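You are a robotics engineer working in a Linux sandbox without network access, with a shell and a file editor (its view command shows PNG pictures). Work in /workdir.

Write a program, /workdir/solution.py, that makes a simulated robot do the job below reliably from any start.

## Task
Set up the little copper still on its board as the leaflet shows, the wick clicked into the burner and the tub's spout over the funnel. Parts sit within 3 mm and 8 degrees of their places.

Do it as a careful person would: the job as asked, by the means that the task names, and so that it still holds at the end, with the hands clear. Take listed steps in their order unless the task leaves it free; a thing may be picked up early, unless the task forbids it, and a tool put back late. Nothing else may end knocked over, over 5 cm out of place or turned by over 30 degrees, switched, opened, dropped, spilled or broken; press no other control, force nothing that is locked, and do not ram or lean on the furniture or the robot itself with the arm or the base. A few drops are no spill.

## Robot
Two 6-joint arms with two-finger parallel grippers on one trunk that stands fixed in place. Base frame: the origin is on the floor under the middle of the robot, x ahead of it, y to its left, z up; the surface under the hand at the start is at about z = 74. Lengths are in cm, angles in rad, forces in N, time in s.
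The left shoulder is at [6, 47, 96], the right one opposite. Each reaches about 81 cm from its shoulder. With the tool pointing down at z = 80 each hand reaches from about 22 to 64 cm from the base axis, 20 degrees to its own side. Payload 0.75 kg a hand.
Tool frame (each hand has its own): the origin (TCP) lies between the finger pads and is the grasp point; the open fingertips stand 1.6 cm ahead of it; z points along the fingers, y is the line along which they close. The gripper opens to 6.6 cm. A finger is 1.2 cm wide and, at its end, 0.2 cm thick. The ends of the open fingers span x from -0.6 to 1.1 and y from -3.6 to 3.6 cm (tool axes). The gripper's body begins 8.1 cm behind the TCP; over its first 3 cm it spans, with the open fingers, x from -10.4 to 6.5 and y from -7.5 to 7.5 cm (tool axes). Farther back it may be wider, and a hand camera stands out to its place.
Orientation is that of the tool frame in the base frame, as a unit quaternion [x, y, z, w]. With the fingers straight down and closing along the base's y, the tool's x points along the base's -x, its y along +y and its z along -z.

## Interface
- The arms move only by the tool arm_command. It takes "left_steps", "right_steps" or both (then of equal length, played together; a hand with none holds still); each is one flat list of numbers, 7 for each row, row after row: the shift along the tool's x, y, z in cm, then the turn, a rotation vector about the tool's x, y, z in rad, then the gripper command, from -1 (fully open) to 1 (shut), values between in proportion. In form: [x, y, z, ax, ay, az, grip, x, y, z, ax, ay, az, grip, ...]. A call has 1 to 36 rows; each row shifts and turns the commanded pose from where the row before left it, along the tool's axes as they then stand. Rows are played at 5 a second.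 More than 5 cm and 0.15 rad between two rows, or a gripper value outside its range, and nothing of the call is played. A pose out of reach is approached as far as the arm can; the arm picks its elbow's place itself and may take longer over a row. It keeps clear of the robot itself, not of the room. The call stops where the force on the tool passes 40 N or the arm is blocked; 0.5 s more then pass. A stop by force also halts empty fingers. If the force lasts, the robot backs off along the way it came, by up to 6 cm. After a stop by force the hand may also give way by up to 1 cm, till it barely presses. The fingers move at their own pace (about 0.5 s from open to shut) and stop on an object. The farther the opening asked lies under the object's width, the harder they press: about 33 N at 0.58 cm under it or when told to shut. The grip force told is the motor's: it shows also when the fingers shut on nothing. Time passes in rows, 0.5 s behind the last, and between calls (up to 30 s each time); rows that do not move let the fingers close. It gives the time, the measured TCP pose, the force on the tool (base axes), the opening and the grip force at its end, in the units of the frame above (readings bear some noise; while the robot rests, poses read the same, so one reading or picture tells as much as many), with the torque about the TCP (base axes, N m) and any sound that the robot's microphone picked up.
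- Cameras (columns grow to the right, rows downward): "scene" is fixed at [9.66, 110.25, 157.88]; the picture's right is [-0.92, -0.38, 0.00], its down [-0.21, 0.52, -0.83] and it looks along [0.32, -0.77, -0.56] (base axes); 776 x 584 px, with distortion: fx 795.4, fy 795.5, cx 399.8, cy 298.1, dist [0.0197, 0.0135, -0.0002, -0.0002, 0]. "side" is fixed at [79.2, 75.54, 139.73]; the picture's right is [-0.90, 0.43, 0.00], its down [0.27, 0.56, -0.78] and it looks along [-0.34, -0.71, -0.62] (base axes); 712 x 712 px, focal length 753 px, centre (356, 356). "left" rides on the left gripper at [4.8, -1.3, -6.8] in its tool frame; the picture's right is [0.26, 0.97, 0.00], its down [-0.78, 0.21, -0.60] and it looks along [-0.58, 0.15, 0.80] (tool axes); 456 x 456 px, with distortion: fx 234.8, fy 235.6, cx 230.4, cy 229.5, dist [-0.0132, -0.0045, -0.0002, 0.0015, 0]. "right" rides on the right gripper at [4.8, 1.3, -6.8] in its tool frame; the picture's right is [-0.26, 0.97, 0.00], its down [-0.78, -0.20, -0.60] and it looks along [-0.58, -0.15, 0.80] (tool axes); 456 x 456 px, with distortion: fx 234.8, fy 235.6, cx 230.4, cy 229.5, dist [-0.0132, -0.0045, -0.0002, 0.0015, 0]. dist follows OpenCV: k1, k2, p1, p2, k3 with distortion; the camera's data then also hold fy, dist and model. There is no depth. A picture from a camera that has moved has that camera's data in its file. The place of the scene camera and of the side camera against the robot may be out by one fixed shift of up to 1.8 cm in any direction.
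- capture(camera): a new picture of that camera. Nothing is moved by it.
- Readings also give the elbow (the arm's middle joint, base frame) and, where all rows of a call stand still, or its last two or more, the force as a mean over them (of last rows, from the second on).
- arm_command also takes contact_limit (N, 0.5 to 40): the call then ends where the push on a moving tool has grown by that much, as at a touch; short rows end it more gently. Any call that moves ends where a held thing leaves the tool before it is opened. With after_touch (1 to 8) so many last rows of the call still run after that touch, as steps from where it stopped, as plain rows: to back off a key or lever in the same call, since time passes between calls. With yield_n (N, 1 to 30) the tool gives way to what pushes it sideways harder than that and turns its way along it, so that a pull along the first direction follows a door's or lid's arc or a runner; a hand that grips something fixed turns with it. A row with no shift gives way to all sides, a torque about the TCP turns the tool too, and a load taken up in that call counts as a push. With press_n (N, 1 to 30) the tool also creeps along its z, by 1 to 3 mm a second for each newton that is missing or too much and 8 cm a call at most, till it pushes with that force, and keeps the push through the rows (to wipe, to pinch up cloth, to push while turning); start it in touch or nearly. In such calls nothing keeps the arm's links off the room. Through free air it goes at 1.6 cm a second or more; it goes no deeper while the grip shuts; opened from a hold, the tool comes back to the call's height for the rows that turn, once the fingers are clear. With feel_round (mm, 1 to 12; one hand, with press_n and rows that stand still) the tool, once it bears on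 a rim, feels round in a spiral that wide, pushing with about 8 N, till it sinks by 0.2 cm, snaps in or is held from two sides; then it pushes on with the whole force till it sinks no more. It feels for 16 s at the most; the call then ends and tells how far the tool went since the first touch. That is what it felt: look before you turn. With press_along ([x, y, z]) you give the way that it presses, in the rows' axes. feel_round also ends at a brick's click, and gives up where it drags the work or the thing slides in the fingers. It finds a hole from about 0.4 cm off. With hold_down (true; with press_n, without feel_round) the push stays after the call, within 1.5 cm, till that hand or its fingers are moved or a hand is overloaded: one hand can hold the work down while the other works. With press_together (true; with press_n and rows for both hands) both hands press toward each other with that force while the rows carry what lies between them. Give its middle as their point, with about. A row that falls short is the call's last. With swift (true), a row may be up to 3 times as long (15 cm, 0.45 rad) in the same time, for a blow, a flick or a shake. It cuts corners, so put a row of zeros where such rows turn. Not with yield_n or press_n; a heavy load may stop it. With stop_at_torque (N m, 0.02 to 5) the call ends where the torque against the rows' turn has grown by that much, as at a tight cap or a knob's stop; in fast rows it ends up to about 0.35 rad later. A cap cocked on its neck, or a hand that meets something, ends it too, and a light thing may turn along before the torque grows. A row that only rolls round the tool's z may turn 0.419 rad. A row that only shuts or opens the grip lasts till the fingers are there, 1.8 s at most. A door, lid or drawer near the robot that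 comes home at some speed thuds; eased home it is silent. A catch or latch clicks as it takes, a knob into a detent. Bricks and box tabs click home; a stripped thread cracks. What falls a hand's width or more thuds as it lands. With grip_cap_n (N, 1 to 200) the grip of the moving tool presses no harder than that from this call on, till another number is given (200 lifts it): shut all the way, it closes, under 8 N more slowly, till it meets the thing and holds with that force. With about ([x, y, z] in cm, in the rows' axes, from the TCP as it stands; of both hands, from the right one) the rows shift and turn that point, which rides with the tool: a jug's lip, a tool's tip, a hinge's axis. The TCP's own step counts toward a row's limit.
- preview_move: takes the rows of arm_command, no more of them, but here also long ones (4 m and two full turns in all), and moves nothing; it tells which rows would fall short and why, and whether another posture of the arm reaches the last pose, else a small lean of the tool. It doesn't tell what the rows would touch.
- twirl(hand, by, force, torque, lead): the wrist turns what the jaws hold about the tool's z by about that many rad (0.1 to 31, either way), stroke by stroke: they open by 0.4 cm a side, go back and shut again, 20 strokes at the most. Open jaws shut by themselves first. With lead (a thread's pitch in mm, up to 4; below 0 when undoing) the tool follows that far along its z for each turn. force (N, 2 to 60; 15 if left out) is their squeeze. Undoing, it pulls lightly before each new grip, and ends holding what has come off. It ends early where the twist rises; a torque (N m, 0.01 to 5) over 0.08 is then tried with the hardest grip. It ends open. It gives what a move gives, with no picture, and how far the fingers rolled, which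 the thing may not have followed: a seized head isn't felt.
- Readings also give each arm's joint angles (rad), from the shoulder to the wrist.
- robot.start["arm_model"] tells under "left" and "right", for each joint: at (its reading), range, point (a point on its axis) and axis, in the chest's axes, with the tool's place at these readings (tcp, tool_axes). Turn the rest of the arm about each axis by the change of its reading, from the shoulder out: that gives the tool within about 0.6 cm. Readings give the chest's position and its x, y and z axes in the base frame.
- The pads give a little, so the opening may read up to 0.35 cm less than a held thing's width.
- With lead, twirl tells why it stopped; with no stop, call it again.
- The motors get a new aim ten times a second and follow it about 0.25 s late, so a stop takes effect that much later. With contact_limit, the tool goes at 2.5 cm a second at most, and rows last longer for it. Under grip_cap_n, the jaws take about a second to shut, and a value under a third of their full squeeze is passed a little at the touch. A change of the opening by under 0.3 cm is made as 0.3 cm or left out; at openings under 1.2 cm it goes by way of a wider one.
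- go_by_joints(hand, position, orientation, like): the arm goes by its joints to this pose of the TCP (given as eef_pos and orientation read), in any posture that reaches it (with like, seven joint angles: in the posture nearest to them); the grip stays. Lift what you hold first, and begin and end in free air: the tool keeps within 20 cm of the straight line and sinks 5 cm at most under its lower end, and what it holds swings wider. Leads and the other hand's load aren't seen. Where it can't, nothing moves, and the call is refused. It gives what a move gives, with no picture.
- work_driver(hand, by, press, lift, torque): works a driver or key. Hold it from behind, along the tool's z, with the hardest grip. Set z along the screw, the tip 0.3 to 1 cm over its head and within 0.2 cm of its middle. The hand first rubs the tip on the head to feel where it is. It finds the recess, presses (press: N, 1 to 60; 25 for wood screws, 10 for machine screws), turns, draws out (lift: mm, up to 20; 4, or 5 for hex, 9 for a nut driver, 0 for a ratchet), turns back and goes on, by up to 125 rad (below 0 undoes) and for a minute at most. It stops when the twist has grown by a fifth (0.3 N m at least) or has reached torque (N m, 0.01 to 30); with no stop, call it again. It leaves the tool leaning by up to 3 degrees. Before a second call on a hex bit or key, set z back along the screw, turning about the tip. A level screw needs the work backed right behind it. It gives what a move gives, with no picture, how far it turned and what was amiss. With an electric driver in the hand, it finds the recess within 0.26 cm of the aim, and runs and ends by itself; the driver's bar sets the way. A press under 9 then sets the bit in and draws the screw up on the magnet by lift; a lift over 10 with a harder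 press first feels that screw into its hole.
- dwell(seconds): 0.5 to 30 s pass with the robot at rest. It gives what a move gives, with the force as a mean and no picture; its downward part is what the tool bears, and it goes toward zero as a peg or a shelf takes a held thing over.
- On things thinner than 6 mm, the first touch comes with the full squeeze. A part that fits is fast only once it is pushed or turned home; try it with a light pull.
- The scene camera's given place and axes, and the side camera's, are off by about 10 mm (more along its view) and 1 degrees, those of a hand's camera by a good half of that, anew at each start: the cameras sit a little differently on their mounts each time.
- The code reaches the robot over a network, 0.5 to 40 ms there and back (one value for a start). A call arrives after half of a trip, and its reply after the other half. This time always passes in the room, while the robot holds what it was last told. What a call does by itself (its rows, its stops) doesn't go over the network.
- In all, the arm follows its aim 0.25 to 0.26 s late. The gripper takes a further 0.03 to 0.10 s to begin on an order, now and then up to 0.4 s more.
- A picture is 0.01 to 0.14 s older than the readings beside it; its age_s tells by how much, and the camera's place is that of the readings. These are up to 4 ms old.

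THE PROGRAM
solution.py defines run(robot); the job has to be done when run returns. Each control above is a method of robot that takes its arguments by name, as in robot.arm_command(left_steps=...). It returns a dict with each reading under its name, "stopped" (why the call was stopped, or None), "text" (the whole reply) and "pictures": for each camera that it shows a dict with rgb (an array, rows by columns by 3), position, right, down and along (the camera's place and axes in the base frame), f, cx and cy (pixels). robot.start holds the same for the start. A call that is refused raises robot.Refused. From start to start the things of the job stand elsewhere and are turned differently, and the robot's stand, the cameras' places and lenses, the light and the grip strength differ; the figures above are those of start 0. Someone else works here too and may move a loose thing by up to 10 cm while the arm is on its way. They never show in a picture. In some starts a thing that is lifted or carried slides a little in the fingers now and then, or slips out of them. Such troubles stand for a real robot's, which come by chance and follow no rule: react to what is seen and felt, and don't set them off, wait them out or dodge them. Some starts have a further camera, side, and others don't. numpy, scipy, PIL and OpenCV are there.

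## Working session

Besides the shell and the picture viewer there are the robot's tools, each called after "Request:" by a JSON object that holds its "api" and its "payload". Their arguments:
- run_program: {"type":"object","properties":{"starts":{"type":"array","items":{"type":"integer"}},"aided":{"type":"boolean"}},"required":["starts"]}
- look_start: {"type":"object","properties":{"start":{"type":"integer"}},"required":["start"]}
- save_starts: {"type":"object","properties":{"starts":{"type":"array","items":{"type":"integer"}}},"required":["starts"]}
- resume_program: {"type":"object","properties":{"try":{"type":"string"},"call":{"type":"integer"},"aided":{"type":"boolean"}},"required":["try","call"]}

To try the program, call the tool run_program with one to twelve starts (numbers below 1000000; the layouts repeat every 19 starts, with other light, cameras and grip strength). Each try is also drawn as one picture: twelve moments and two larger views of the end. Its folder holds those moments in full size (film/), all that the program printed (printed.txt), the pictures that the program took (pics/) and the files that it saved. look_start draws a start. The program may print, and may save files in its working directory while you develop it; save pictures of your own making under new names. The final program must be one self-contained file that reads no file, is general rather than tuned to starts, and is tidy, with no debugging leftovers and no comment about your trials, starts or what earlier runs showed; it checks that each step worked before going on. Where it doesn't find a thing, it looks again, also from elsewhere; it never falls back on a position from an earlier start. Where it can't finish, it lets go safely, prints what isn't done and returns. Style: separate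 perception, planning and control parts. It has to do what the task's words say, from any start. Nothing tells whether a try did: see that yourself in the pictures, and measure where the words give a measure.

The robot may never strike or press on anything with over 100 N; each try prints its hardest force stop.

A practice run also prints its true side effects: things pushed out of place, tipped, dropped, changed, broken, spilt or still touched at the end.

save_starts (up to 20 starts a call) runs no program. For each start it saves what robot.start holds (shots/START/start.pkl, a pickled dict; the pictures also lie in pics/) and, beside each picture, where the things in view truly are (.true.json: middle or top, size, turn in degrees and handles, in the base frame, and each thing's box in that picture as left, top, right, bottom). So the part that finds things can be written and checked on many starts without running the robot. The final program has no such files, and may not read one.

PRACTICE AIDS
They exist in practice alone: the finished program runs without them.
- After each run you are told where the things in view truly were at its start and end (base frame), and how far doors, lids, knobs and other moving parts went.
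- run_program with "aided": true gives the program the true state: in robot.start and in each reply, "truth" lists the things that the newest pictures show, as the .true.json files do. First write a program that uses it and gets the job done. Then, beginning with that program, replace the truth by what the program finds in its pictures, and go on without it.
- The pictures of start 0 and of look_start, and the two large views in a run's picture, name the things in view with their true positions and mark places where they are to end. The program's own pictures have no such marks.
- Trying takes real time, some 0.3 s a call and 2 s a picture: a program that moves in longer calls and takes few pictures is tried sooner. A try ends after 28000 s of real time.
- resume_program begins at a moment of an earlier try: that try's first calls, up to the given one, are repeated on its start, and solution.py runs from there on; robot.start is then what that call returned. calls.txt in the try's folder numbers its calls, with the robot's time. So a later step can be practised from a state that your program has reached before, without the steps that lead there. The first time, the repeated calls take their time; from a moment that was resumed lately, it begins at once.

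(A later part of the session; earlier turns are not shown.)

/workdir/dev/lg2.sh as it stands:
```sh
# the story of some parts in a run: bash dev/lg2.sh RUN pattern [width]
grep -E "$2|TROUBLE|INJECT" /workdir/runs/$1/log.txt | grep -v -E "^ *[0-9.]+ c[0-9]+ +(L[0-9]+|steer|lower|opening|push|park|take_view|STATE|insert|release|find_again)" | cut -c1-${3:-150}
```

```bash
cd /workdir && cat src/j_arm.py src/k_rig.py
```

```text
# =====================================================================================
# Control: driving the soft joints
# =====================================================================================


def grip_for(opening):
    return float(np.clip(1 - 2 * opening / OPEN, -1, 1))


class Arm:
    """Plays moves as rows of arm_command, leading each joint by the lag that its friction causes."""

    ROW_SHIFT, ROW_TURN = 4.6, 0.14
    BAND = np.array([2.5, 20, 8, 3, 3, 3]) * 1e-3
    BACK_OFF = np.array([14, 0, 28, 0, 0, 0]) * 1e-3

    def __init__(self, robot, side):
        self.robot, self.side, self.linkage = robot, side, Linkage.nominal(side)
        self.grip, self.way, self.aim_known = -1.0, np.zeros(6), False
        self.sag, self.bias = np.array([0, -10, 0, 0, 0, 0]) * 1e-3, np.zeros(3)
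        self.take(robot.start)
        self.aim = self.linkage.tool(self.joints - self.lag(self.joints, 0))

    def take(self, reply):
        self.reply = reply
        rough = self.linkage.tool(np.array(reply[self.side + "_joint angles"])[[0, 1, 3, 4, 5, 6]])
        self.joints = self.linkage.solve(pose(reply[self.side + "_eef_pos"] + self.bias, rough[:3, :3]))
        self.width = reply[self.side + "_gripper_width"]

    def refine(self, tool):
        """Takes the finer tool pose that a picture's data give; later readings are shifted to agree with it."""
        self.joints, self.bias = self.linkage.solve(tool), tool[:3, 3] - self.reply[self.side + "_eef_pos"]

    @property
    def tool(self):
        return self.linkage.tool(self.joints)

    @property
    def aim_joints(self):
        return self.linkage.solve(self.aim)

    def lag(self, joints, way):
        """How far from its aim each joint comes to rest, after moving this way."""
        stretch = 30 * (np.sin(joints[..., 1] + Linkage.BEND) + np.sin(joints[..., 1] + joints[..., 2]))
        return self.sag - way * self.BAND + np.multiply.outer(stretch, [0, 0.0007, 0, 0, 0, 0])

    def restate_aim(self):
        """Tells the robot its aim outright, since rows count from an aim that a stop may have changed."""
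        self.aim_known = False
        with suppress(self.robot.Refused):
            self.take(self.robot.go_by_joints(hand=self.side, position=self.aim[:3, 3].tolist(),
                                              orientation=Rotation.from_matrix(self.aim[:3, :3]).as_quat().tolist(),
                                              like=np.insert(self.aim_joints, 2, 0).tolist()))
            self.aim_known = True

    def rows_through(self, aims):
        rows = []
        for aim in aims:
            step = inverse(self.aim) @ aim
            shift, turn = step[:3, 3].round(2), rot_log(step[:3, :3]).round(5)
            rows.append([*shift.tolist(), *turn.tolist(), self.grip])
            self.aim = self.aim @ pose(shift, rot_exp(turn))
        return rows

    def rows_to(self, joints, pace=1.0):
        start = self.aim_joints
        for count in range(1, 400):
            aims = self.linkage.tool(np.linspace(start, joints, count + 1))
            steps = inverse(aims[:-1]) @ aims[1:]
            if max(np.linalg.norm(steps[:, :3, 3], axis=1).max() / self.ROW_SHIFT,
                   np.linalg.norm(rot_log(steps[:, :3, :3]), axis=1).max() / self.ROW_TURN) < pace:
                break
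        return self.rows_through(aims[1:])

    def send(self, rows, **options):
        for first in range(0, len(rows), 36):
            steps = [number for row in rows[first:first + 36] for number in row]
            self.take(self.robot.arm_command(**{self.side + "_steps": steps}, **options))
            if self.reply["stopped"] or "out of reach" in self.reply["text"]:
                reason = self.reply["stopped"] or "out of reach"
                self.way = np.zeros(6)
                self.aim = self.linkage.tool(self.joints - self.lag(self.joints, 0))
                self.restate_aim()
                raise Trouble(f"the {self.side} arm stopped: {reason}")
        if not self.aim_known:
            self.restate_aim()

    def follow(self, path, pace=1.0):
        """Moves the joints' readings along a path through free air."""
        path = np.array(path)
        steps = np.diff(np.r_[[self.joints], path], axis=0)
        ways = np.clip(steps / (0.25 * self.BAND), -1, 1)
        self.send([row for aim in path - self.lag(path, ways) for row in self.rows_to(aim, pace)])
        self.way = ways[-1]
        surprise = self.joints - self.aim_joints - self.lag(self.joints, self.way)
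        self.sag = self.sag + np.abs(self.way) * [0.3, 0.7, 0.7, 0.2, 0.2, 0.2] * surprise

    def inch(self, step, tip=(0, 0, 0), tolerance=0.045):
        """A short, exact step of a point on the tool. The big joints always end going one way, so their lag cancels."""
        goal = nudged(self.tool, step)
        wrists = self.linkage.frames(np.array([self.joints - self.BACK_OFF, self.joints]))[4][:, :3, 3]
        back = wrists[0] - wrists[1]
        if step[3:].any() or step[2] > 0.15 or self.way[:3].min() < 1:
            self.follow(self.linkage.solve(shifted(goal, [0.5 * back + 0.8 * UP, 0 * UP])))
        for gain in (1, 0.8, 0.6, 0.6, 0.6):
            error = apply(goal, tip) - apply(self.tool, tip)
            if (np.linalg.norm(error[:2]) < tolerance and error[2] > -0.15) or error[2] > 0.35:
                break
            aim = shifted(self.aim, np.r_[gain * error[:2], min(error[2], 0)])
            self.send(self.rows_through(shifted(aim, [back, back, 0 * UP])))

    def slide(self, shift, **options):
        """Goes on slowly without turning, as down into a hole. The first joint loses its lead, or it would creep on."""
        waist = self.linkage.sign * np.cross(UP, self.tool[:3, 3] - self.linkage.base[:3, 3])
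        shift = shift - 0.5 * self.way[0] * self.BAND[0] * waist
        self.way[0] = 0
        count = int(np.linalg.norm(shift) / 0.35) + 1
        self.send(self.rows_through(shifted(self.aim, np.linspace(0, shift, count + 1)[1:])), **options)

    def press_until_click(self, most=33.0):
        """Pushes straight down, harder and harder, and lets off again; tells whether a click was heard."""
        aim, spot, clicked = self.aim, self.tool[:2, 3], False
        for _ in range(20):
            self.slide(np.r_[0.8 * (spot - self.tool[:2, 3]), -0.34])
            clicked = any(line.startswith("heard") and ("snap" in line or "click" in line)
                          for line in self.reply["text"].splitlines())
            if clicked or np.linalg.norm(self.reply[self.side + "_contact_force"]) > most:
                break
        self.slide(aim[:3, 3] + UP - self.aim[:3, 3])
        self.way = np.zeros(6)
        return clicked

    def set_opening(self, opening, force=200.0):
        self.grip = grip_for(opening)
        self.send([[0, 0, 0, 0, 0, 0, self.grip]], grip_cap_n=force)

# =====================================================================================
# Control: both arms with their cameras, moving about and looking
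# =====================================================================================

ALIKE = ("thermometer", "sieve", "funnel")


class Rig:
    def __init__(self, robot):
        self.robot, self.belief, self.mounts = robot, Belief(), {}
        self.arms = {side: Arm(robot, side) for side in SIDES}
        self.doubted, self.searches, self.times_sought = set(), -1, Counter()
        for side, arm in self.arms.items():
            self.mounts[side] = inverse(arm.linkage.tool(arm.joints)) @ Picture(side, robot.start["pictures"][side]).told
            self.belief.add_arm(side, arm.joints, self.mounts[side])
            with self.moving(side):
                arm.restate_aim()

    @contextmanager
    def moving(self, side):
        """Lends out an arm, and tells the belief afterwards where it has got to."""
        try:
            yield self.arms[side]
        finally:
            self.belief.move_arm(side, self.arms[side].joints, self.arms[side].width)

    def held(self, side):
        return next((name for name in self.belief.things() if self.belief.parent[name] == side), None)

    def picture(self, side):
        picture = Picture(side, self.robot.capture(camera=side)["pictures"][side])
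        with self.moving(side) as arm:
            arm.refine(picture.told @ inverse(self.mounts[side]))
        picture.arms = {name: (arm.joints, arm.width) for name, arm in self.arms.items()}
        return picture

    def look(self, sides, watched):
        """Updates the belief from these cameras; returns each thing's best score."""
        scores = track(self.belief, [self.picture(side) for side in sides], watched)
        self.doubted = {name for name in self.doubted | set(scores)
                        if scores.get(name, 0) < (SURE if name in self.doubted else 0.5)}
        return scores

    def glide(self, side, tool, pace=0.5):
        """Moves the tool along a straight line, as far as the arm reaches."""
        linkage, start = self.belief.linkage(side), self.belief.pose(side)
        step = difference(tool, start)
        path = linkage.solve(nudged(start, np.linspace(0, step, int(np.linalg.norm(step) / 2.5) + 2)[1:]))
        path = list(takewhile(lambda joints: linkage.room(joints, eased=True) > -0.03, path))
        if path:
            with self.moving(side) as arm:
                arm.follow(path, pace)

    def rise(self, side, least=0.0):
        """Lifts a hand, and what it holds, straight up out of the things around it."""
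        space, tool, width = Space(self.belief, side), self.belief.pose(side), self.arms[side].width
        heights = max(least, CRUISE - space.lowest(self.belief.joints[side][None], width)[0]) + np.arange(10)
        spare = space.clearance(space.linkage.solve(shifted(tool, np.outer(heights, UP))), width)
        height = heights[np.argmax(spare >= min(0.4, spare.max()))]
        if height > 0.8:
            self.glide(side, shifted(tool, height * UP))

    def travel(self, side, postures, opening=None):
        """Goes to the first of these postures; the other arm makes way if it is near any of them."""
        other = other_side(side)
        self.rise(side)
        if Space(self.belief, side).crowded(postures, self.belief.joints[other]):
            self.park(other)
        try:
            self._route(side, postures[0], opening)
        except NoWay:
            self.park(other)
            self._route(side, postures[0], opening)

    def _route(self, side, goal, opening):
        space = Space(self.belief, side, [self.belief.joints[other_side(side)]])
        with self.moving(side) as arm:
            path = space.route(arm.joints, goal, max(arm.width, opening or 0))
            if opening is not None:
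                arm.grip = grip_for(opening)
            arm.follow(path, 0.7)

    def park(self, side):
        linkage = self.arms[side].linkage
        joints = linkage.solve(pose((30, -40 * linkage.sign, 103), tool_axes(0, 0.1)))
        if effort(joints, self.arms[side].joints) > 0.05:
            self.rise(side)
            self._route(side, joints, None)

    def take_view(self, side, target, subjects, **wishes):
        """Brings a free hand's camera to a view of a point; tells whether there is one."""
        busy = [self.belief.joints[other_side(side)], *wishes.pop("busy", [])]
        joints = None if self.held(side) else plan_view(self.belief, side, target, subjects, busy, **wishes)[1]
        if joints is None:
            return False
        try:
            self.rise(side)
            self._route(side, joints, OPEN)
        except NoWay:
            return False
        return True

    def new_survey(self):
        """Each search gets views of its own."""
        self.searches += 1
        return Survey(self.searches)

    def survey(self, plan, count=5):
        """Pictures of the table from above, by the free hands."""
        pictures = []
        for side in (side for side in SIDES if not self.held(side)):
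            self.park(other_side(side))
            for _ in range(count):
                view = plan.next_view(self.belief, side)
                if view:
                    self.travel(side, view[0][None], view[1])
                    pictures.append(self.picture(side))
                    plan.note(self.belief, side)
        return pictures

    def vantages(self, name, distance):
        """Brings a camera to one side of a thing, then to another; yields the hand whose camera is there.

        A thing that lies is seen from higher up, and broadside first, so that both its ends show.
        """
        place, count = self.belief.pose(name), 0
        target, (across, slope) = place[:3, 3], (None, 0.55) if upright(place) else (place[:3, 2], 0.9)
        sides = sorted(SIDES, key=lambda side: np.linalg.norm(Linkage.nominal(side).base[:3, 3] - target))
        for side in (sides[0], sides[0], sides[1], sides[1]):
            if count < 2 and not self.held(side):
                self.park(other_side(side))
                if self.take_view(side, target, [name], across=across, distance=distance, slope=slope):
                    across, count = target - self.belief.pose((side, "camera"))[:3, 3], count + 1
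                    yield side

    def still_there(self, name):
        """Whether a closer look shows a thing about where it is believed to be."""
        return any(self.look([side], [name]).get(name, 0) > 0.6 for side in self.vantages(name, 20))

    def search(self, pictures, names, **options):
        """Looks for things in earlier pictures; returns those that were not found."""
        found = find_things(self.belief, pictures, {name: likely_poses(self.belief, name) for name in names}, **options)
        for side, arm in self.arms.items():
            self.belief.move_arm(side, arm.joints, arm.width)
        self.doubted -= set(found)
        return [name for name in names if name not in found]

    def find_lost(self, names):
        """Finds those of these things again that are in doubt and stand on the table; returns them."""
        lost = [name for name in names if name in self.doubted and self.belief.parent.get(name) is None]
        for name in lost:
            self.find_again(name)
        return lost

    def find_near(self, name):
        """Looks for a thing where it was last seen, then around there; tells whether it was found."""
        pictures = []
        for distance in (16, 28):
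            pictures += [self.picture(side) for side in self.vantages(name, distance)]
            if pictures and not self.search(pictures, [name], tipped=True, nearby=True):
                return True
        return False

    def find_again(self, name):
        """Looks for a thing near its last place, then all over the table; if it lies, it gets a closer look.

        Every third search for the same thing begins with the whole table, in case the finds nearby were false.
        """
        self.times_sought[name] += 1
        if name in self.belief.shape and self.times_sought[name] % 3 and self.find_near(name):
            return
        plan = self.new_survey()
        for _ in range(2):
            if not self.search(self.survey(plan, 4), [name], tipped=True):
                if upright(self.belief.pose(name)) or self.find_near(name):
                    return
        self.doubted.add(name)
        raise Trouble(f"the {name} is not to be found")
```

```bash
cd /workdir && cat src/c_parts.py; bash dev/lg2.sh 054_start307 "flask" 200 | head -70
```

```text
# =====================================================================================
# The kit: shapes (origin under the middle, z up), how each part is held, and where it goes
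# =====================================================================================

TABLE = 74.0
TABLE_SPAN = np.array([(29.0, -52.0), (88.0, 62.0)])

# Clusters of redness, blueness and brightness against the table: three means, then three spreads.
PAINTS = {
    "table": [(0.01, 0.0, -0.03, 0.03, 0.02, 0.12), (0.04, 0.01, -0.2, 0.04, 0.03, 0.25)],
    "brass": [(0.49, -0.58, -0.7, 0.12, 0.15, 0.3), (0.39, -0.42, 0.06, 0.04, 0.08, 0.23)],
    "copper": [(0.55, -0.2, -0.11, 0.11, 0.09, 0.41), (0.71, -0.28, -0.19, 0.05, 0.05, 0.21),
               (0.87, -0.4, -0.82, 0.24, 0.11, 0.27)],
    "glass": [(0.02, 0.33, -0.48, 0.09, 0.13, 0.26)],
    "iron": [(0.16, 0.09, -0.73, 0.04, 0.04, 0.31)],
    "oak": [(0.4, -0.17, 0.11, 0.04, 0.04, 0.23)],
    "walnut": [(0.47, -0.02, -0.2, 0.04, 0.04, 0.16)],
    "steel": [(0.18, 0.13, 0.3, 0.04, 0.04, 0.25)],
    "white": [(0.18, 0.16, 0.75, 0.04, 0.04, 0.17)],
    "paper": [(0.31, 0.06, 0.2, 0.09, 0.05, 0.32), (0.17, 0.16, 0.77, 0.03, 0.04, 0.17)],
    "robot": [(0.19, 0.16, -0.62, 0.03, 0.03, 0.35)],
}

SHAPES = {
    "board": [block((-14.96, -6.47, 0.31), (14.96, 6.47, 1.28), "walnut"),
              ring(4.6, 4.83, 1.4, 2.1, "brass", -8), ring(2.52, 2.75, 1.4, 2.1, "brass", -8),
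              ring(2.2, 2.43, 1.4, 2.1, "brass", 11.5),
              Lathe([(0, 1.4), (0.78, 1.4), (0.78, 2.74), (0.6, 3.02), (0, 3.02)], "brass", pose((4, 0, 0)))],
    "holder": [block((-17.35, -2.6, 0), (17.35, 2.6, 0.7), "oak"),
               ring(0.62, 1.21, 0.7, 5.08, "oak", -2.95), ring(0.62, 1.21, 0.7, 2.17, "oak", 9.05),
               ring(0.38, 1.21, 0.7, 2.94, "oak", -8.95),
               ring(0.64, 1.21, 0.7, 2.12, "oak", -14.8), ring(0.64, 1.21, 0.7, 2.12, "oak", 14.8)],
    "leaflet": [block((-21, 0, 0), (21, 0.5, 29.7), "paper", pose((0, 0, 0.2), rot_about(0, -27 * DEG))),
                Convex(grid((-21, 21), (-3, -0.7), (-0.1, 0)), "table")],
    "burner": [Lathe([(0, 0), (2.32, 0), (2.32, 2.16), (1.92, 2.57), (0.75, 2.57), (0.68, 2.46), (0.68, 1.47), (0, 1.47)],
                     "brass")],
    "wick": [Lathe([(0, 0), (0.58, 0), (0.58, 0.83), (1, 0.83), (1, 1.76), (0, 1.76)], "steel"),
             Lathe([(0, 1.76), (0.29, 1.76), (0.29, 2.6), (0, 2.6)], "steel")],
    "trivet": [ring(4.02, 4.42, 0, 1.16, "iron"), ring(4.02, 4.42, 5.0, 6.09, "iron")]
    + [block((4.09, -0.78, 1.16), (4.33, 0.78, 5.0), "iron", pose(rotation=rot_z(turn * DEG)))
       for turn in (45, 135, 225, 315)],
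    "boiler": [Lathe([(0, 0), (3.88, 0), (3.88, 0.55), (4.66, 0.55), (5.42, 2.47), (5.28, 4.79), (4.06, 6.53),
                      (2.66, 7.31), (2.66, 8.83), (2.41, 8.83), (2.41, 7.16), (2.07, 7.16), (2.07, 6.74), (4, 5),
                      (4, 1), (0, 1)], "copper")],
    "sieve": [Lathe([(0, 0), (2.24, 0), (2.24, 0.12), (0.29, 0.12), (0.29, 1.91), (0.77, 1.91), (0.77, 2.88),
                     (0.61, 3.06), (0, 3.06)], "steel")],
    "helmet": [Lathe([(0, 0), (2.12, 0), (2.12, 0.87), (2.71, 0.87), (2.92, 2.89), (2.05, 4.45), (0.95, 5.32), (0, 5.32)],
                     "copper"),
               Lathe([(0.62, 5.32), (0.94, 5.32), (0.94, 6.62), (0.77, 6.62), (0.62, 6.45)], "brass")],
    "flask": [Lathe([(0, 0), (2, 0), (2, 3.58), (0.98, 4.41), (0.98, 5.6), (0.7, 5.6), (0.7, 4.41), (0, 4.41)],
                    "glass")],
    "funnel": [Lathe([(0, 0), (0.56, 0), (0.56, 1.02), (1.07, 1.02), (1.07, 1.35), (1.9, 2.15), (1.9, 3.05),
                      (1.67, 3.05), (1.67, 2.05), (0, 1.02)], "steel")],
    "pillar": [Lathe([(0, 0), (2.41, 0), (2.41, 1.3), (1.69, 1.7), (1.69, 6.5), (2.6, 7.21), (2.6, 7.8),
                      (1.4, 7.8), (1.4, 8.29), (1.2, 8.52), (0, 8.52)], "oak")],
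    "tub": [Lathe([(0, 0), (3.57, 0), (3.57, 6.54), (3.64, 6.54), (3.64, 6.79), (3.57, 6.79), (3.57, 7.83), (3.35, 7.83),
                   (3.35, 1.08), (0, 1.08)], "copper"),
            Lathe([(0, 0), (0.44, 0), (0.44, 0.55), (0, 0.55)], "brass", pose((3.5, 0, 1.92), rot_y(np.pi / 2)))]
    + tube([(4.05, 1.87), (7.26, 1.57), (7.5, 1.36), (7.5, 0.62)], 0.29, "brass"),
    "coil": [Lathe([(0, 0), (3.2, 0), (3.2, 0.26), (0, 0.26)], "copper"),
             Lathe([(2.1, 0.26), (2.89, 0.26), (2.89, 5.7), (2.1, 5.7)], "copper", rims=False),
             Lathe([(0, 6.59), (0.95, 6.59), (0.95, 8.37), (0.75, 8.37), (0.62, 8.21), (0.62, 7), (0, 7)], "brass")],
    "pipe": tube([(-6, 4.45), (-6, 6.08), (-5.87, 6.68), (-5.14, 6.97), (5.24, 5.57), (5.96, 4.76), (6, 3.81),
                  (6, 1.53)], 0.52, "copper")
    + [Lathe([(0, 6.54), (0.69, 6.54), (0.69, 9.07), (0.49, 9.07), (0.49, 7.4), (0, 7.4)], "brass", pose((-2.4, 0, 0)))]
    + [Lathe([(0, 0), (0.5, 0), (0.5, 1.22), (0.94, 1.22), (0.94, 1.55), (0, 1.55)], "brass", pose(foot))
       for foot in ((-6, 0, 2.9), (6, 0, 0))],
    "thermometer": [Lathe([(0, 0), (0.15, 0), (0.3, 0.2), (0.3, 1.68), (0.68, 1.68), (0.68, 2.36), (1.86, 2.36), (1.86, 3.16),
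                           (1.76, 3.38), (0, 3.38)], "steel"),
                    Lathe([(0, 3.38), (1.6, 3.38), (1.6, 3.4), (0, 3.4)], "white", rims=False, flanks=False)],
}


@dataclass(frozen=True)
class Hold:
    """The fingers close on a band of this radius; their tips stay above height tip and reach past the contact.

    skews lists the angles at which they may close across the band, lean is the hand's best slant,
    and play is how much narrower than the band the hold may turn out.
    """
    radius: float
    tip: float
    reach: float
    wall: float = 0.0
    x: float = 0.0
    force: float = 200.0
    lean: float = 0.4
    skews: tuple = (0,)
    play: float = 0.45

    @property
    def width(self):
        return self.wall or 2 * self.radius

    @property
    def approach_opening(self):
        return min(OPEN, self.width + (1.4 if self.wall else 2.0))

    @property
    def release_opening(self):
        return min(OPEN, self.width + 1.2)


@dataclass(frozen=True, eq=False)
class Seat:
    """A part ends at this pose on its base (None is the table), after sliding in by depth.

    It is let go at the height early over that pose.
    """
    base: str | None
    place: np.ndarray
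    depth: float = 0.0
    early: float = 0.0


HOLDS = {
    "burner": Hold(2.3, 0.85, 0.55),
    "wick": Hold(1.0, 0.9, 0.35),
    "trivet": Hold(4.21, 4.9, 0.65, wall=0.38),
    "boiler": Hold(2.64, 7.4, 0.55),
    "sieve": Hold(0.74, 1.9, 0.5),
    "helmet": Hold(0.94, 5.45, 0.45),
    "flask": Hold(2.0, 2.1, 0.7, force=15.0),
    "funnel": Hold(1.9, 1.9, 0.5),
    "pillar": Hold(2.6, 6.7, 0.6),
    "tub": Hold(3.43, 6.3, 1.0, wall=0.29, lean=0.3),
    "coil": Hold(0.92, 7.05, 0.55),
    "pipe": Hold(0.69, 7.6, 0.6, x=-2.4),
    "thermometer": Hold(1.9, 2.1, 0.5),
}
WICK_ASTRIDE = Hold(0.5, 1.87, 0.0, lean=0.1)

# Holds for small parts that lie where the proper one cannot be had.
SKEWS = tuple(np.array([0, 25, -25, 50, -50, 70, -70, 90]) * DEG)
ANYHOW = {"wick": Hold(1.15, 0.75, 0.35, skews=SKEWS),
          "funnel": Hold(2.2, 1.2, 0.8, force=10.0, skews=SKEWS, play=3.9),
          "thermometer": Hold(2.2, 1.4, 0.8, force=10.0, skews=SKEWS, play=3.9)}

# In the leaflet's order.
SEATS = {
    "burner": Seat("board", pose((-8, 0, 1.4)), 0.6),
    "wick": Seat("burner", pose((0, 0, 1.77)), 0.83, early=0.35),
    "trivet": Seat("board", pose((-8, 0, 1.4)), 0.6),
    "boiler": Seat("trivet", pose((0, 0, 5.6)), 0.6),
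    "sieve": Seat("boiler", pose((0, 0, 7.43)), 1.4),
    "helmet": Seat("boiler", pose((0, 0, 8.0)), 0.8),
    "flask": Seat("board", pose((11.5, 0, 1.4)), 0.6),
    "funnel": Seat("flask", pose((0, 0, 4.6)), 1.0),
    "pillar": Seat("board", pose((4, 0, 1.4)), 1.6),
    "tub": Seat("pillar", pose((0, 0, 7.8)), 0.7),
    "coil": Seat("tub", pose((0, 0, 1.12)), 6.68),
    "pipe": Seat("coil", pose((-6, 0, 7.21)), 1.19),
    "thermometer": Seat("pipe", pose((-2.4, 0, 7.4)), 1.7),
}

# Parts whose turn about their upright axis matters, parts that settle on their foot when they are let go aslant,
# and parts that may wait in the holder.
KEYED = ("tub", "pipe")
ROCKS_UPRIGHT = ("burner", "trivet", "boiler", "sieve", "helmet", "flask", "tub", "coil")
IN_HOLDER = {"pipe": pose((3.05, 0, 0.95)), "thermometer": pose((-8.95, 0, 1.3))}
THERMOMETER_POST = Seat("holder", IN_HOLDER["thermometer"], 1.64)

# The pipe can also wait askew, its short leg in the holder's tall post and its long leg on the table.
PIPE_ASKEW = [Seat("holder", pose((-2.95, 0, 5.1), rot_z(turn * DEG) @ rot_y(4.6 * DEG)) @ pose((6, 0, -4.12)), 1.19)
              for turn in (*range(30, 160, 15), *range(-30, -160, -15))]

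# =====================================================================================
# The robot: its hands' shapes and its arms' linkage
# =====================================================================================

SIDES = ("left", "right")
OPEN = 6.6
PLATFORM = [block((-30, -70, 60), (20.5, 70, 83.5), "robot")]


def finger_shape(sign):
    """One finger in the tool frame, with the gripper shut."""
    corner = {name: np.multiply(point, (1, sign, 1)) for name, point in dict(
        front=(0.69, 0, 1.6), back=(-0.31, 0, 1.6), front_out=(0.7, 0.14, 1.6), back_out=(-0.31, 0.15, 1.6),
        knee=(1.74, 0.54, -3.75), knee_out=(1.75, 2.58, -3.79), heel=(-2.66, 0.64, -5.21),
        heel_out=(-2.66, 2.54, -5.21), window=(0.05, 0.19, -0.17), window_front=(0.91, 0.55, -4.26),
        window_back=(-1.76, 0.65, -5.51)).items()}
    lines = [("front", "back"), ("back", "heel"), ("front_out", "knee_out"), ("front", "knee"),
             ("window", "window_front"), ("window", "window_back")]
    root = [(x, sign * y, z) for y in (0.75, 2.9)
            for x, z in ((1.85, -3.85), (2.9, -5.1), (2.65, -8.2), (-2.05, -8.2), (-2.75, -6.2), (-2.66, -5.21))]
    blade = [point for name, point in corner.items() if not name.startswith("window")]
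    return [Convex(blade, "robot", [(corner[a], corner[b]) for a, b in lines]), Convex(root, "robot")]


def palm_shape(camera_y):
    """The rail, the camera, the box on the far side and the motor."""
    return [block((-2.6, -7.5, -11.3), (2.6, 7.5, -8.1), "robot"),
            block((2.6, camera_y - 1.3, -10.6), (6.5, camera_y + 1.3, -8.1), "robot"),
            block((-10.6, -2.6, -15), (-2.6, 2.6, -9.5), "robot"),
            block((-3, -3.5, -22), (3, 3.5, -11.3), "robot")]


FINGERS = {sign: finger_shape(sign) for sign in (1, -1)}
PALMS = {"left": palm_shape(-1.3), "right": palm_shape(1.3)}
LIMB = [Lathe([(0, -2), (4, -2), (4, 32), (0, 32)], "robot")]


def tool_axes(bearing, pitch):
    """Fingers pointing down, then swung up by pitch toward the bearing; they close along a level line."""
    return rot_z(bearing) @ rot_y(np.pi - np.asarray(pitch))


@dataclass(frozen=True)
class Linkage:
    """One arm: the pose of its shoulder, and what is to be added to its six joints' readings."""
    sign: int
    base: np.ndarray
    offsets: np.ndarray

    UPPER, BEND, FORE, HAND = np.hypot(30, 5.955), np.arctan2(5.955, 30), 30.0, 19.98
    LOW = np.array([-1.75, -1.815, 0.55, -3.054, 0.25, -3.054])
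    HIGH = np.array([1.75, 1.221, 3.0, 3.054, 2.199, 3.054])
    EASED = np.array([0, 0, 0.17, 0, 0.13, 0])

    @classmethod
    def nominal(cls, side):
        sign = -1 if side == "left" else 1
        return cls(sign, pose((6, -47 * sign, 96)), np.zeros(6))

    def frames(self, joints):
        """For each row of joints: the six joints' frames, each after its own turn."""
        q = np.moveaxis(joints + self.offsets, -1, 0)
        waist = self.base @ pose(rotation=rot_z(self.sign * q[0]))
        upper = waist @ pose(rotation=rot_y(q[1] + self.BEND))
        fore = upper @ pose(self.UPPER * UP, rot_y(q[2] - self.BEND))
        roll = fore @ pose(self.FORE * UP, rot_z(self.sign * q[3]))
        bend = roll @ pose(rotation=rot_y(q[4]))
        return waist, upper, fore, roll, bend, bend @ pose(self.HAND * UP, rot_z(self.sign * q[5]))

    def tool(self, joints):
        return self.frames(joints)[-1]

    def twists(self, joints):
        """The tool's twist for a turn of each joint, as columns."""
        frames = np.array(self.frames(joints))
        axes = frames[np.arange(6), :3, [2, 1, 1, 2, 1, 2]] * np.array([self.sign, 1, 1] + [self.sign, 1, self.sign])[:, None]
        return np.c_[np.cross(frames[:, :3, 3], axes), axes].T

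    def solve(self, tools):
        """The joints for these tool poses; the wrist always bends the same way."""
        local = inverse(self.base) @ tools
        wrist = local[..., :3, 3] - self.HAND * local[..., :3, 2]
        bearing, level = heading(wrist), np.hypot(wrist[..., 0], wrist[..., 1])
        cosine = (level ** 2 + wrist[..., 2] ** 2 - self.UPPER ** 2 - self.FORE ** 2) / (2 * self.UPPER * self.FORE)
        elbow = np.arccos(np.clip(cosine, -1, 1))
        upper = np.arctan2(level, wrist[..., 2]) - np.arctan2(np.sin(elbow), self.UPPER / self.FORE + np.cos(elbow))
        rest = np.swapaxes(rot_z(bearing) @ rot_y(upper + elbow), -1, -2) @ local[..., :3, :3]
        joints = np.stack([self.sign * bearing, upper - self.BEND, elbow + self.BEND,
                           self.sign * heading(rest[..., 2]), np.arccos(np.clip(rest[..., 2, 2], -1, 1)),
                           self.sign * np.arctan2(rest[..., 2, 1], -rest[..., 2, 0])], -1)
        return wrap(joints - self.offsets)

    def room(self, joints, eased=False):
        """How far the joints stay from their limits; elbow and wrist are kept from stretching out, less so if eased."""
        return np.minimum(joints - self.LOW + eased * self.EASED, self.HIGH - joints).min(-1)
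  33.5 c24  found ['flask'] 10 {'flask': (1.01, [40.7, -20.0, 74.0], 0, 116)} 1.9s
 512.9 c412  pick flask col(right [ 40.63 -19.78  77.72] lean44 b-33 rise10.5)
 539.3 c434  place flask seat(board )
 583.9 c481    TROUBLE in insert the right arm stopped: out of reach
 583.9 c481   TROUBLE in place the right arm stopped: out of reach
 585.9 c483  place flask seat(None [ 38. -24.  74.])
 608.1 c503    settle flask [-0.03  0.2   0.03  1.53  0.05  0.  ]
 608.1 c503  pick flask col(right [ 37.88 -23.73  77.73] lean44 b-73 rise10.5)
 620.2 c517  place flask seat(board )
 642.0 c543    settle flask [ 0.03  0.03 -0.01 -0.05 -0.03 -0.  ]
 642.0 c543  settle flask [ 0.03  0.03  0.   -0.    0.   -0.  ]
 697.5 c590  place funnel seat(flask )
```

```bash
cd /workdir && awk '/pick flask/{f=1} f{print} /settle flask \[ 0.03/{exit}' runs/054_start307/log.txt | cut -c1-220 | head -90
```

```text
 512.9 c412  pick flask col(right [ 40.63 -19.78  77.72] lean44 b-33 rise10.5)
 520.0 c414   L127 r flask=89 moved [-0. -0.  0.] | tub91 pil89 coi92 fun93 w6.01
 521.4 c416   L128 r flask=88 moved [-0. -0. -0.] | boa88 tub93 pil93 coi92 fun94 w6.01
 522.7 c418   L129 r flask=76 moved [ 0.01 -0.   -0.  ] | boa79 tub81 pil95 coi88 fun87 w6.01
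 525.2 c421   L130 r flask=78 moved [-0.03 -0.   -0.  ] | boa79 tub85 pil96 coi83 fun83 w6.01
 529.0 c425   L131 r flask=78 moved [-0.04 -0.   -0.  ] | boa83 tub84 pil93 coi87 fun80 w6.01
 531.6 c428   L132 r flask=79 moved [-0.04 -0.01 -0.  ] | boa84 tub84 pil94 coi89 fun82 w6.01
 533.2 c430   L133 r flask=83 moved [-0.02 -0.02  0.  ] | tub82 pil93 coi90 w6.01
 535.3 c431   opening 0.00 -> 3.86
 537.4 c433   L134 r flask=87 inhand [-0.07 -0.19  0.02] | boa80 tub90 pil98 fun88 w3.86
 539.3 c434  place flask seat(board )
 539.3 c434   park left
 548.2 c436   take_view left
 553.4 c439   L135 lr board=93 moved [-0.02 -0.   -0.  ] | hol96 pip97 fla95 the84 boi95 tri86 wic100 w3.82
 553.4 c441   L136 lr flask=96 inhand [ 0.01  0.01 -0.02] | boa93 boi96 tri89 wic88 hol96 pip95 the85 w3.82
 553.4 c441   insert flask seat(board ) ['left', 'right'] [ 0.   -0.03  0.  ]
 555.9 c444    L137 lr flask=92 inhand [-0.    0.02 -0.03] | boa90 tri77 hol97 pip97 the83 w3.82
 555.9 c444    steer h3.10 lack [-0.12  0.06 -0.12] tilt [ 0.1  1.  -0. ] doubt 0.02 true [-0.2   0.05 -0.1 ] F [1. 0. 2.]
 558.3 c448    L138 lr flask=93 inhand [-0.   -0.01 -0.  ] | boa91 hol96 pip96 the83 w3.82
 558.3 c448    steer h1.90 lack [-0.   -0.01  0.31] tilt [0.6 0.1 0. ] doubt 0.02 true [0.   0.05 0.6 ] F [4. 5. 3.]
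 561.0 c452    L139 lr flask=89 inhand [ 0.07 -0.01 -0.05] | boa94 hol95 pip96 coi84 the88 w3.82
 561.0 c452    steer h1.40 lack [0.1  0.25 0.59] tilt [ 1.3 -0.4  0. ] doubt 0.02 true [0.1  0.25 0.8 ] F [5. 7. 1.]
 564.7 c457    L140 lr flask=87 inhand [0.02 0.02 0.  ] | boa94 hol96 pip97 coi67 the90 w3.82
 564.7 c457    steer h1.40 lack [0.08 0.19 0.87] tilt [ 2.1 -0.9  0. ] doubt 0.02 true [0.   0.15 1.  ] F [7. 9. 1.]
 572.4 c465    L141 lr flask=88 inhand [-0.   -0.02 -0.02] | boa91 hol96 pip98 coi63 the86 w3.82
 572.4 c465    steer h1.40 lack [0.   0.18 0.64] tilt [ 2.6 -1.   0. ] doubt 0.02 true [0.   0.15 1.  ] F [7. 8. 1.]
 575.5 c469    L142 lr flask=88 inhand [-0.02 -0.   -0.02] | boa92 hol96 pip97 the87 w3.82
 575.5 c469    steer h1.40 lack [-0.23  0.29  0.76] tilt [3.1 0.3 0. ] doubt 0.02 true [-0.3   0.25  1.  ] F [12. 14.  4.]
 578.6 c473    L143 lr flask=89 inhand [-0.02 -0.02 -0.01] | boa92 hol96 pip97 the89 w3.82
 578.6 c473    steer h1.40 lack [0.05 0.09 0.36] tilt [3.4 0.6 0. ] doubt 0.02 true [0.1  0.05 0.7 ] F [5. 8. 1.]
 580.5 c476    L144 lr flask=94 inhand [ 0.05 -0.01 -0.04] | boa94 hol96 pip97 coi66 the88 w3.82
 580.5 c476    lower h-0.15 lack [ 0.06  0.03 -0.6 ] tilt [3.4 0.7 0. ] doubt 0.03 true [ 0.   -0.05 -0.35] F [5. 7. 3.]
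 581.9 c479    L145 lr flask=93 inhand [ 0.04 -0.   -0.03] | boa94 hol96 pip97 coi59 the88 w3.82
 581.9 c479    lower h-0.15 lack [ 0.02  0.03 -0.46] tilt [3.4 0.8 0. ] doubt 0.03 true [ 0.   -0.05 -0.25] F [4. 7. 4.]
 583.9 c481    TROUBLE in insert the right arm stopped: out of reach
 583.9 c481   TROUBLE in place the right arm stopped: out of reach
 583.9 c481  STATE 481 ['flask']
 583.9 c482  L146 r flask=89 inhand [-0.03 -0.01  0.04] | boa89 the79 w3.82
 585.9 c483  place flask seat(None [ 38. -24.  74.])
 592.8 c485   L147 r flask=86 inhand [-0.22  0.06  0.16] | pil91 w3.82
 592.8 c485   insert flask seat(None [ 38. -24.  74.]) ['right'] [ 0.   -0.03  0.  ]
 594.5 c487    L148 r flask=85 inhand [-0.02  0.    0.01] | tub97 pil91 w3.82
 594.5 c487    steer h2.50 lack [-0.01 -0.09 -0.01] tilt [ 0.7 -0.1  0. ] doubt 0.18  F [-6. -6.  2.]
 595.7 c489    L149 r flask=84 inhand [-0.01 -0.    0.01] | tub94 pil90 w3.82
 595.7 c489    steer h1.30 lack [-0.   -0.11 -0.06] tilt [ 0.8 -0.2  0. ] doubt 0.18  F [2. 3. 3.]
 598.3 c492    L150 r flask=81 inhand [-0.01 -0.    0.01] | tub89 pil89 w3.82
 598.3 c492    steer h0.80 lack [0.01 0.03 0.1 ] tilt [ 1.4 -0.1  0. ] doubt 0.18  F [4. 3. 2.]
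 599.7 c494    L151 r flask=83 inhand [-0.05 -0.02  0.08] | tub97 pil86 w3.82
 599.7 c494    lower h-0.15 lack [ 0.07  0.23 -0.27] tilt [ 3.  -0.2  0. ] doubt 0.18  F [-2. -3. 11.]
 601.1 c496    L152 r flask=85 inhand [-0.01  0.02 -0.12] | tub95 pil93 w3.82
 601.1 c496    lower h-0.23 lack [ 0.05  0.29 -0.22] tilt [ 1.7 -0.2  0. ] doubt 0.18  F [ -8. -10.  15.]
 602.4 c498    L153 r flask=79 inhand [-0.22 -0.   -0.22] | tub78 pil91 w3.82
 602.4 c498    lower h-0.36 lack [ 0.05  0.23 -0.34] tilt [ 1.4 -0.   0. ] doubt 0.18  F [-10. -13.  17.]
 602.4 c498   release flask seat(None [ 38. -24.  74.]) ['right'] <<run_path>.Site object at 0x7fac6c301ac0>
 603.8 c499    opening 5.20 -> 5.23
 603.8 c500    L154 r flask=81 moved [0.04 0.01 0.02] | tub97 w5.23
 606.4 c502    L155 r flask=84 moved [ 0.04  0.02 -0.02] | tub94 spo92 pil87 w5.23
 608.1 c503    settle flask [-0.03  0.2   0.03  1.53  0.05  0.  ]
 608.1 c503  STATE 503 ['flask']
 608.1 c503  pick flask col(right [ 37.88 -23.73  77.73] lean44 b-73 rise10.5)
 609.5 c505   L156 r flask=90 moved [-0.02  0.21  0.  ] | tub89 spo78 pil91 w6.04
 610.8 c507   L157 r flask=89 moved [ 0.01 -0.01 -0.  ] | tub88 spo85 pil91 w6.04
 611.8 c509   L158 r flask=80 moved [ 0.01 -0.07 -0.01] | tub92 spo88 pil89 w6.04
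 613.1 c511   L159 r flask=76 moved [ 0.01 -0.04 -0.01] | tub93 spo89 pil91 w6.04
 614.5 c513   L160 r flask=85 moved [ 0.   -0.03  0.01] | tub92 spo90 pil94 w6.04
 616.5 c514   opening 0.00 -> 3.90
 618.6 c516   L161 r flask=91 inhand [-0.07 -0.3   0.01] | tub96 pil93 w3.90
 620.2 c517  place flask seat(board )
 626.4 c518   take_view left
 627.4 c521   L162 lr board=92 moved [ 0.02  0.01 -0.  ] | hol95 pip98 fla96 the82 boi98 tri85 wic93 w3.82
 627.4 c523   L163 lr flask=96 inhand [ 0.04 -0.   -0.04] | boa93 boi98 tri86 wic100 hol95 the86 w3.82
 627.4 c523   insert flask seat(board ) ['left', 'right'] [ 0.   -0.03  0.  ]
 629.6 c526    L164 lr flask=91 inhand [ 0.    0.02 -0.04] | boa92 tri86 hol96 the88 w3.82
 629.6 c526    steer h3.10 lack [0.06 0.02 0.06] tilt [-0.2 -0.  -0. ] doubt 0.02 true [0.   0.15 0.2 ] F [-12. -16.   2.]
 632.2 c530    L165 lr flask=93 inhand [-0. -0. -0.] | boa91 hol95 the89 w3.82
 632.2 c530    steer h1.90 lack [0.04 0.08 0.45] tilt [0.6 0.  0. ] doubt 0.02 true [0.   0.15 0.6 ] F [4. 4. 2.]
 633.7 c533    L166 lr flask=92 inhand [-0.    0.   -0.01] | boa91 hol95 the92 w3.82
 633.7 c533    steer h1.40 lack [-0.01  0.02  0.07] tilt [ 0.7 -0.   0. ] doubt 0.02 true [0.   0.15 0.2 ] F [-4. -4.  2.]
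 635.7 c536    L167 lr flask=90 inhand [ 0.07 -0.   -0.04] | boa93 hol95 coi65 the92 w3.82
 635.7 c536    lower h-0.15 lack [ 0.02 -0.04 -0.21] tilt [ 1.1 -0.2  0. ] doubt 0.03 true [-0.1   0.05 -0.15] F [-11. -16.   4.]
 635.7 c536   release flask seat(board ) ['left', 'right'] <<run_path>.Site object at 0x7fac6c301b50>
 637.1 c537    opening 5.20 -> 5.23
 637.1 c539    L168 lr flask=93 moved [-0.02 -0.03 -0.05] | hol95 the87 boa92 tri83 w5.23
 640.3 c542    L169 lr flask=94 moved [ 0.02 -0.01  0.  ] | hol94 the87 boa91 tri82 w5.23
 642.0 c543    settle flask [ 0.03  0.03 -0.01 -0.05 -0.03 -0.  ]
```

```bash
cd /workdir && grep -n -i -B6 -A6 "did not close" runs/054_start301/log.txt | cut -c1-220 | head -50; cat dev/harness.py
```

```text
68- 170.8 c109   L24 l wick=100 moved [-0.01  0.01  0.  ] |  w4.32
69- 173.1 c112   L25 l wick=98 moved [-0. -0.  0.] |  w4.32
70- 174.2 c114   L26 l wick=100 moved [-0.02  0.01  0.  ] |  w4.32
71- 175.0 c116   L27 l wick=99 moved [-0.    0.01  0.  ] |  w4.32
72- 176.1 c117   opening 0.00 -> 1.82
73- 177.0 c118   opening 4.30 -> 4.34
74: 177.0 c118   TROUBLE in pick the fingers did not close on the wick as they should
75- 177.0 c118  STATE 118 ['wick']
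76- 178.9 c119  find_again wick
77- 178.9 c119   park right
78- 183.5 c120   take_view left [67.21 32.58 74.99] ['wick']
79- 187.8 c123   park right
80- 187.8 c123   take_view left [67.21 32.58 74.99] ['wick']
import os
os.environ['OMP_NUM_THREADS']='1'; os.environ['OPENBLAS_NUM_THREADS']='1'
exec(open('/workdir/dev/util.py').read())
import traceback,functools
cv2.setNumThreads(1)
np.set_printoptions(precision=2,suppress=True,linewidth=200)
LOGF=None; G=dict(n=0,t=0.,truth={},t0=time.time(),depth=0,pic=0)
def log(*a):
    global LOGF
    if LOGF is None: LOGF=open('log.txt','w'); os.makedirs('looks',exist_ok=True)
    print('%6.1f c%d'%(G['t'],G['n']),' '*G['depth'],*a,file=LOGF,flush=True)
class Spy:
    def __init__(s,r): s.r=r; s.start=r.start; s.Refused=r.Refused
    def __getattr__(s,k):
        f=getattr(s.r,k)
        def g(**kw):
            out=f(**kw); G['n']+=1; G['t']=out.get('time_s',G['t'])
            if k=='capture' and out.get('truth'): G['truth']=truth_poses(out['truth'])
            if out.get('stopped') or 'sound' in out.get('text','').lower() or 'heard' in out.get('text','').lower(): log('REPLY',k,out.get('stopped'),[l for l in out['text'].split('\n') if 'sound' in l.lower() or 'heard' in l.lower()])
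            G['last']=out if k!='capture' else G.get('last')
            return out
        return g
def short(a):
    if isinstance(a,Column): return '%s col(%s %s lean%d b%d rise%.1f)'%(a.site.name,a.side,a.tool[:3,3],angle_between(-a.tool[:3,2],UP)/DEG,heading(-a.tool[:3,0])/DEG,a.site.rise)
    if isinstance(a,Seat): return 'seat(%s %s)'%(a.base,a.place[:3,3] if a.base is None else '')
    if isinstance(a,np.ndarray): return str(a) if a.size<=6 else '..'
    if isinstance(a,list) and a and not isinstance(a[0],str): return '..'
    if isinstance(a,float): return '%.2f'%a
    return str(a)[:60]
def trace(cls,*names):
    for n in names:
        def mk(f,n):
            def g(s,*a,**k):
                log(n,*map(short,a)); G['depth']+=1
                try: return f(s,*a,**k)
                except Trouble as e: log('TROUBLE in',n,e); raise
                finally: G['depth']-=1
            return g
        if hasattr(cls,n): setattr(cls,n,mk(getattr(cls,n),n))
trace(Handler,'pick','place','insert','release','press_wick','give_up'); trace(Rig,'park','survey','find_again','take_view','still_there'); trace(Job,'inspect')
_track=track
def track(B,pics,watched):
    G['pic']+=1; i=G['pic']; B0=B.branch(); sc=_track(B,pics,watched)
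    pickle.dump(({k:v for k,v in B0.__dict__.items() if k!='shape'}|dict(shape=list(B0.shape)),[(pic.side,pic.arms,dict(rgb=cv2.imencode('.png',pic.rgb)[1],f=pic.focal[0],fy=pic.focal[1],cx=pic.centre[0],cy=pic.centre[1],dist=pic.dist,position=pic.told[:3,3],right=pic.told[:3,0],down=pic.told[:3,1],along=pic.told[:3,2])) for pic in pics],watched,B.value,B.parent,G['truth']),open('looks/%03d.pkl'%i,'wb')) if not G.get('light') else None
    w=watched[0] if watched else None; extra=''
    if w in SEATS and B.parent.get(w) in SIDES:
        extra='inhand %s'%difference(B.value[w],B0.value[w])[:3]
    elif w in B.value: extra='moved %s'%difference(B.pose(w),B0.pose(w))[:3]
    log('L%d %s %s=%d'%(i,''.join(p.side[0] for p in pics),w,100*sc.get(w,-.01)),extra,'|',' '.join('%s%d'%(n[:3],100*v) for n,v in sc.items() if n!=w),'w%.2f'%pics[-1].arms[pics[-1].side][1])
    return sc
for _n in ('steer','lower'):
    def mk(f,n):
        def g(s,name,seat,sides,goal,**k):
            f(s,name,seat,sides,goal,**k); side=s.belief.parent[name]; T=G['truth']; tr=''
            if name in T and seat.base in T and name not in('pipe','wick'): tr='true %s'%(apply(T[seat.base],seat.place[:3,3])-T[name][:3,3]+goal)
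            log(n,'h%.2f lack %s tilt %s doubt %.2f'%(goal[2],s.lacking(name,seat,goal),(seat_error(s.belief,name,seat)[3:]/DEG).round(1),s.belief.doubt(name,seat.base)),tr,'F',np.array(s.rig.arms[side].reply[side+'_contact_force']).round())
        return g
    setattr(Handler,_n,mk(getattr(Handler,_n),_n))
_open=Handler.set_opening
def so(s,side,o,*a):
    _open(s,side,o,*a); log('opening %.2f -> %.2f'%(o,s.rig.arms[side].width))
Handler.set_opening=so
_settle=Handler.settle
def se(s,name,seat): log('settle',name,seat_error(s.belief,name,seat)*[1,1,1,57,57,57]); return _settle(s,name,seat)
Handler.settle=se
_ft=find_things
def find_things(B,pics,names,**k):
    t=time.process_time(); m=_ft(B,pics,names,**k)
    log('found',list(names),len(pics),{n:(round(float(v),2),B.pose(n)[:3,3].round(1).tolist(),int(angle_between(B.pose(n)[:3,2],UP)/DEG),int(heading(B.pose(n)[:3,0 if upright(B.pose(n)) else 2])/DEG)) for n,v in m.items()},'%.1fs'%(time.process_time()-t)); return m
def dump_state(job):
    B=job.belief; r=job.rig
    S=dict(B={k:v for k,v in B.__dict__.items() if k!='shape'}|dict(shape=list(B.shape)),mounts=r.mounts,holds={s:h.__dict__ for s,h in job.handler.holds.items()},doubted=r.doubted,job={k:v for k,v in job.__dict__.items() if k not in('rig','belief','handler','take_stock','step')},
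        arms={s:{k:v for k,v in a.__dict__.items() if k not in('robot','reply','linkage')} for s,a in r.arms.items()})
    pickle.dump(S,open('state_%d.pkl'%G['n'],'wb')); log('STATE',G['n'],job.todo[:1])
_step=Job.step
def step_(s): dump_state(s); return _step(s)
Job.step=step_
def resumed(robot,path):
    S=pickle.load(open('/workdir/runs/'+path,'rb')); G['n']=int(path.split('_')[-1][:-4])
    class Quiet:
        start=dict(robot.start); Refused=robot.Refused
    job=Job.__new__(Job); job.__dict__.update(S['job']); rig=job.rig=Rig.__new__(Rig); B=job.belief=rig.belief=Belief(); B.__dict__=S['B']
    B.shape={n:SHAPES[n] if n in SHAPES else FINGERS[n[1]] for n in B.shape}
    B.__dict__.setdefault('table_edges',np.array([(-1,0,28.5 if int(path.split('/')[0].split('start')[1])%19 in (0,13,16) else 24.5),(1,0,-75),(0,-1,-50),(0,1,-66.)]))
    rig.times_sought=Counter(); rig.robot,rig.mounts,rig.doubted,rig.searches,rig.arms=robot,S['mounts'],S['doubted'],1,{}
    for s,d in S['arms'].items():
        a=rig.arms[s]=Arm.__new__(Arm); a.aim_known=True; a.bias=np.zeros(3); a.__dict__.update(d); a.robot,a.linkage,a.reply=robot,Linkage.nominal(s),{s+'_contact_force':[0,0,0],s+'_eef_pos':robot.start.get(s+'_eef_pos',Linkage.nominal(s).tool(a.joints)[:3,3]-a.bias)}
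    job.handler=Handler(rig); job.handler.holds={s:Hold(**h) for s,h in S['holds'].items()}
    _d=dump_state
    return job
def guarded(f):
    def run(robot):
        try: f(Spy(robot))
        except Exception: log(traceback.format_exc()); print(traceback.format_exc()[-300:])
        log('END real %.0f cpu %.0f'%(time.time()-G['t0'],time.process_time()))
    return run
_send=Arm.send; SENDS=[]
def send_(s,rows,**k):
    _send(s,rows,**k); r=s.reply
    SENDS.append((s.side,s.aim_joints,s.joints,np.array(r[s.side+'_contact_force']),np.array(r[s.side+'_ft_torque'])))
    if not G.get('light'): pickle.dump(SENDS,open('sends.pkl','wb'))
Arm.send=send_
_slide=Arm.slide
def slide_(s,shift,**k):
    _slide(s,shift,**k)
    if shift[2]==-0.34: log('push',s.reply[s.side+'_contact_force'],s.reply[s.side+'_eef_pos'])
Arm.slide=slide_
_look=Rig.look; SEEN={}
def look_(s,*a):
    r=_look(s,*a); SEEN.update(G['truth']); pickle.dump(SEEN,open('truth.pkl','wb')); return r
Rig.look=look_
INJECT=[]
_check=Handler.check_hold
def check_(s,name,sides,size):
    if name in INJECT:
        INJECT.remove(name); side=s.belief.parent[name]; log('INJECT',name)
        s.set_opening(side,min(6.6,s.holds[side].width+.5)); s.set_opening(side,0); raise Trouble('injected slip of the '+name)
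    return _check(s,name,sides,size)
Handler.check_hold=check_
```

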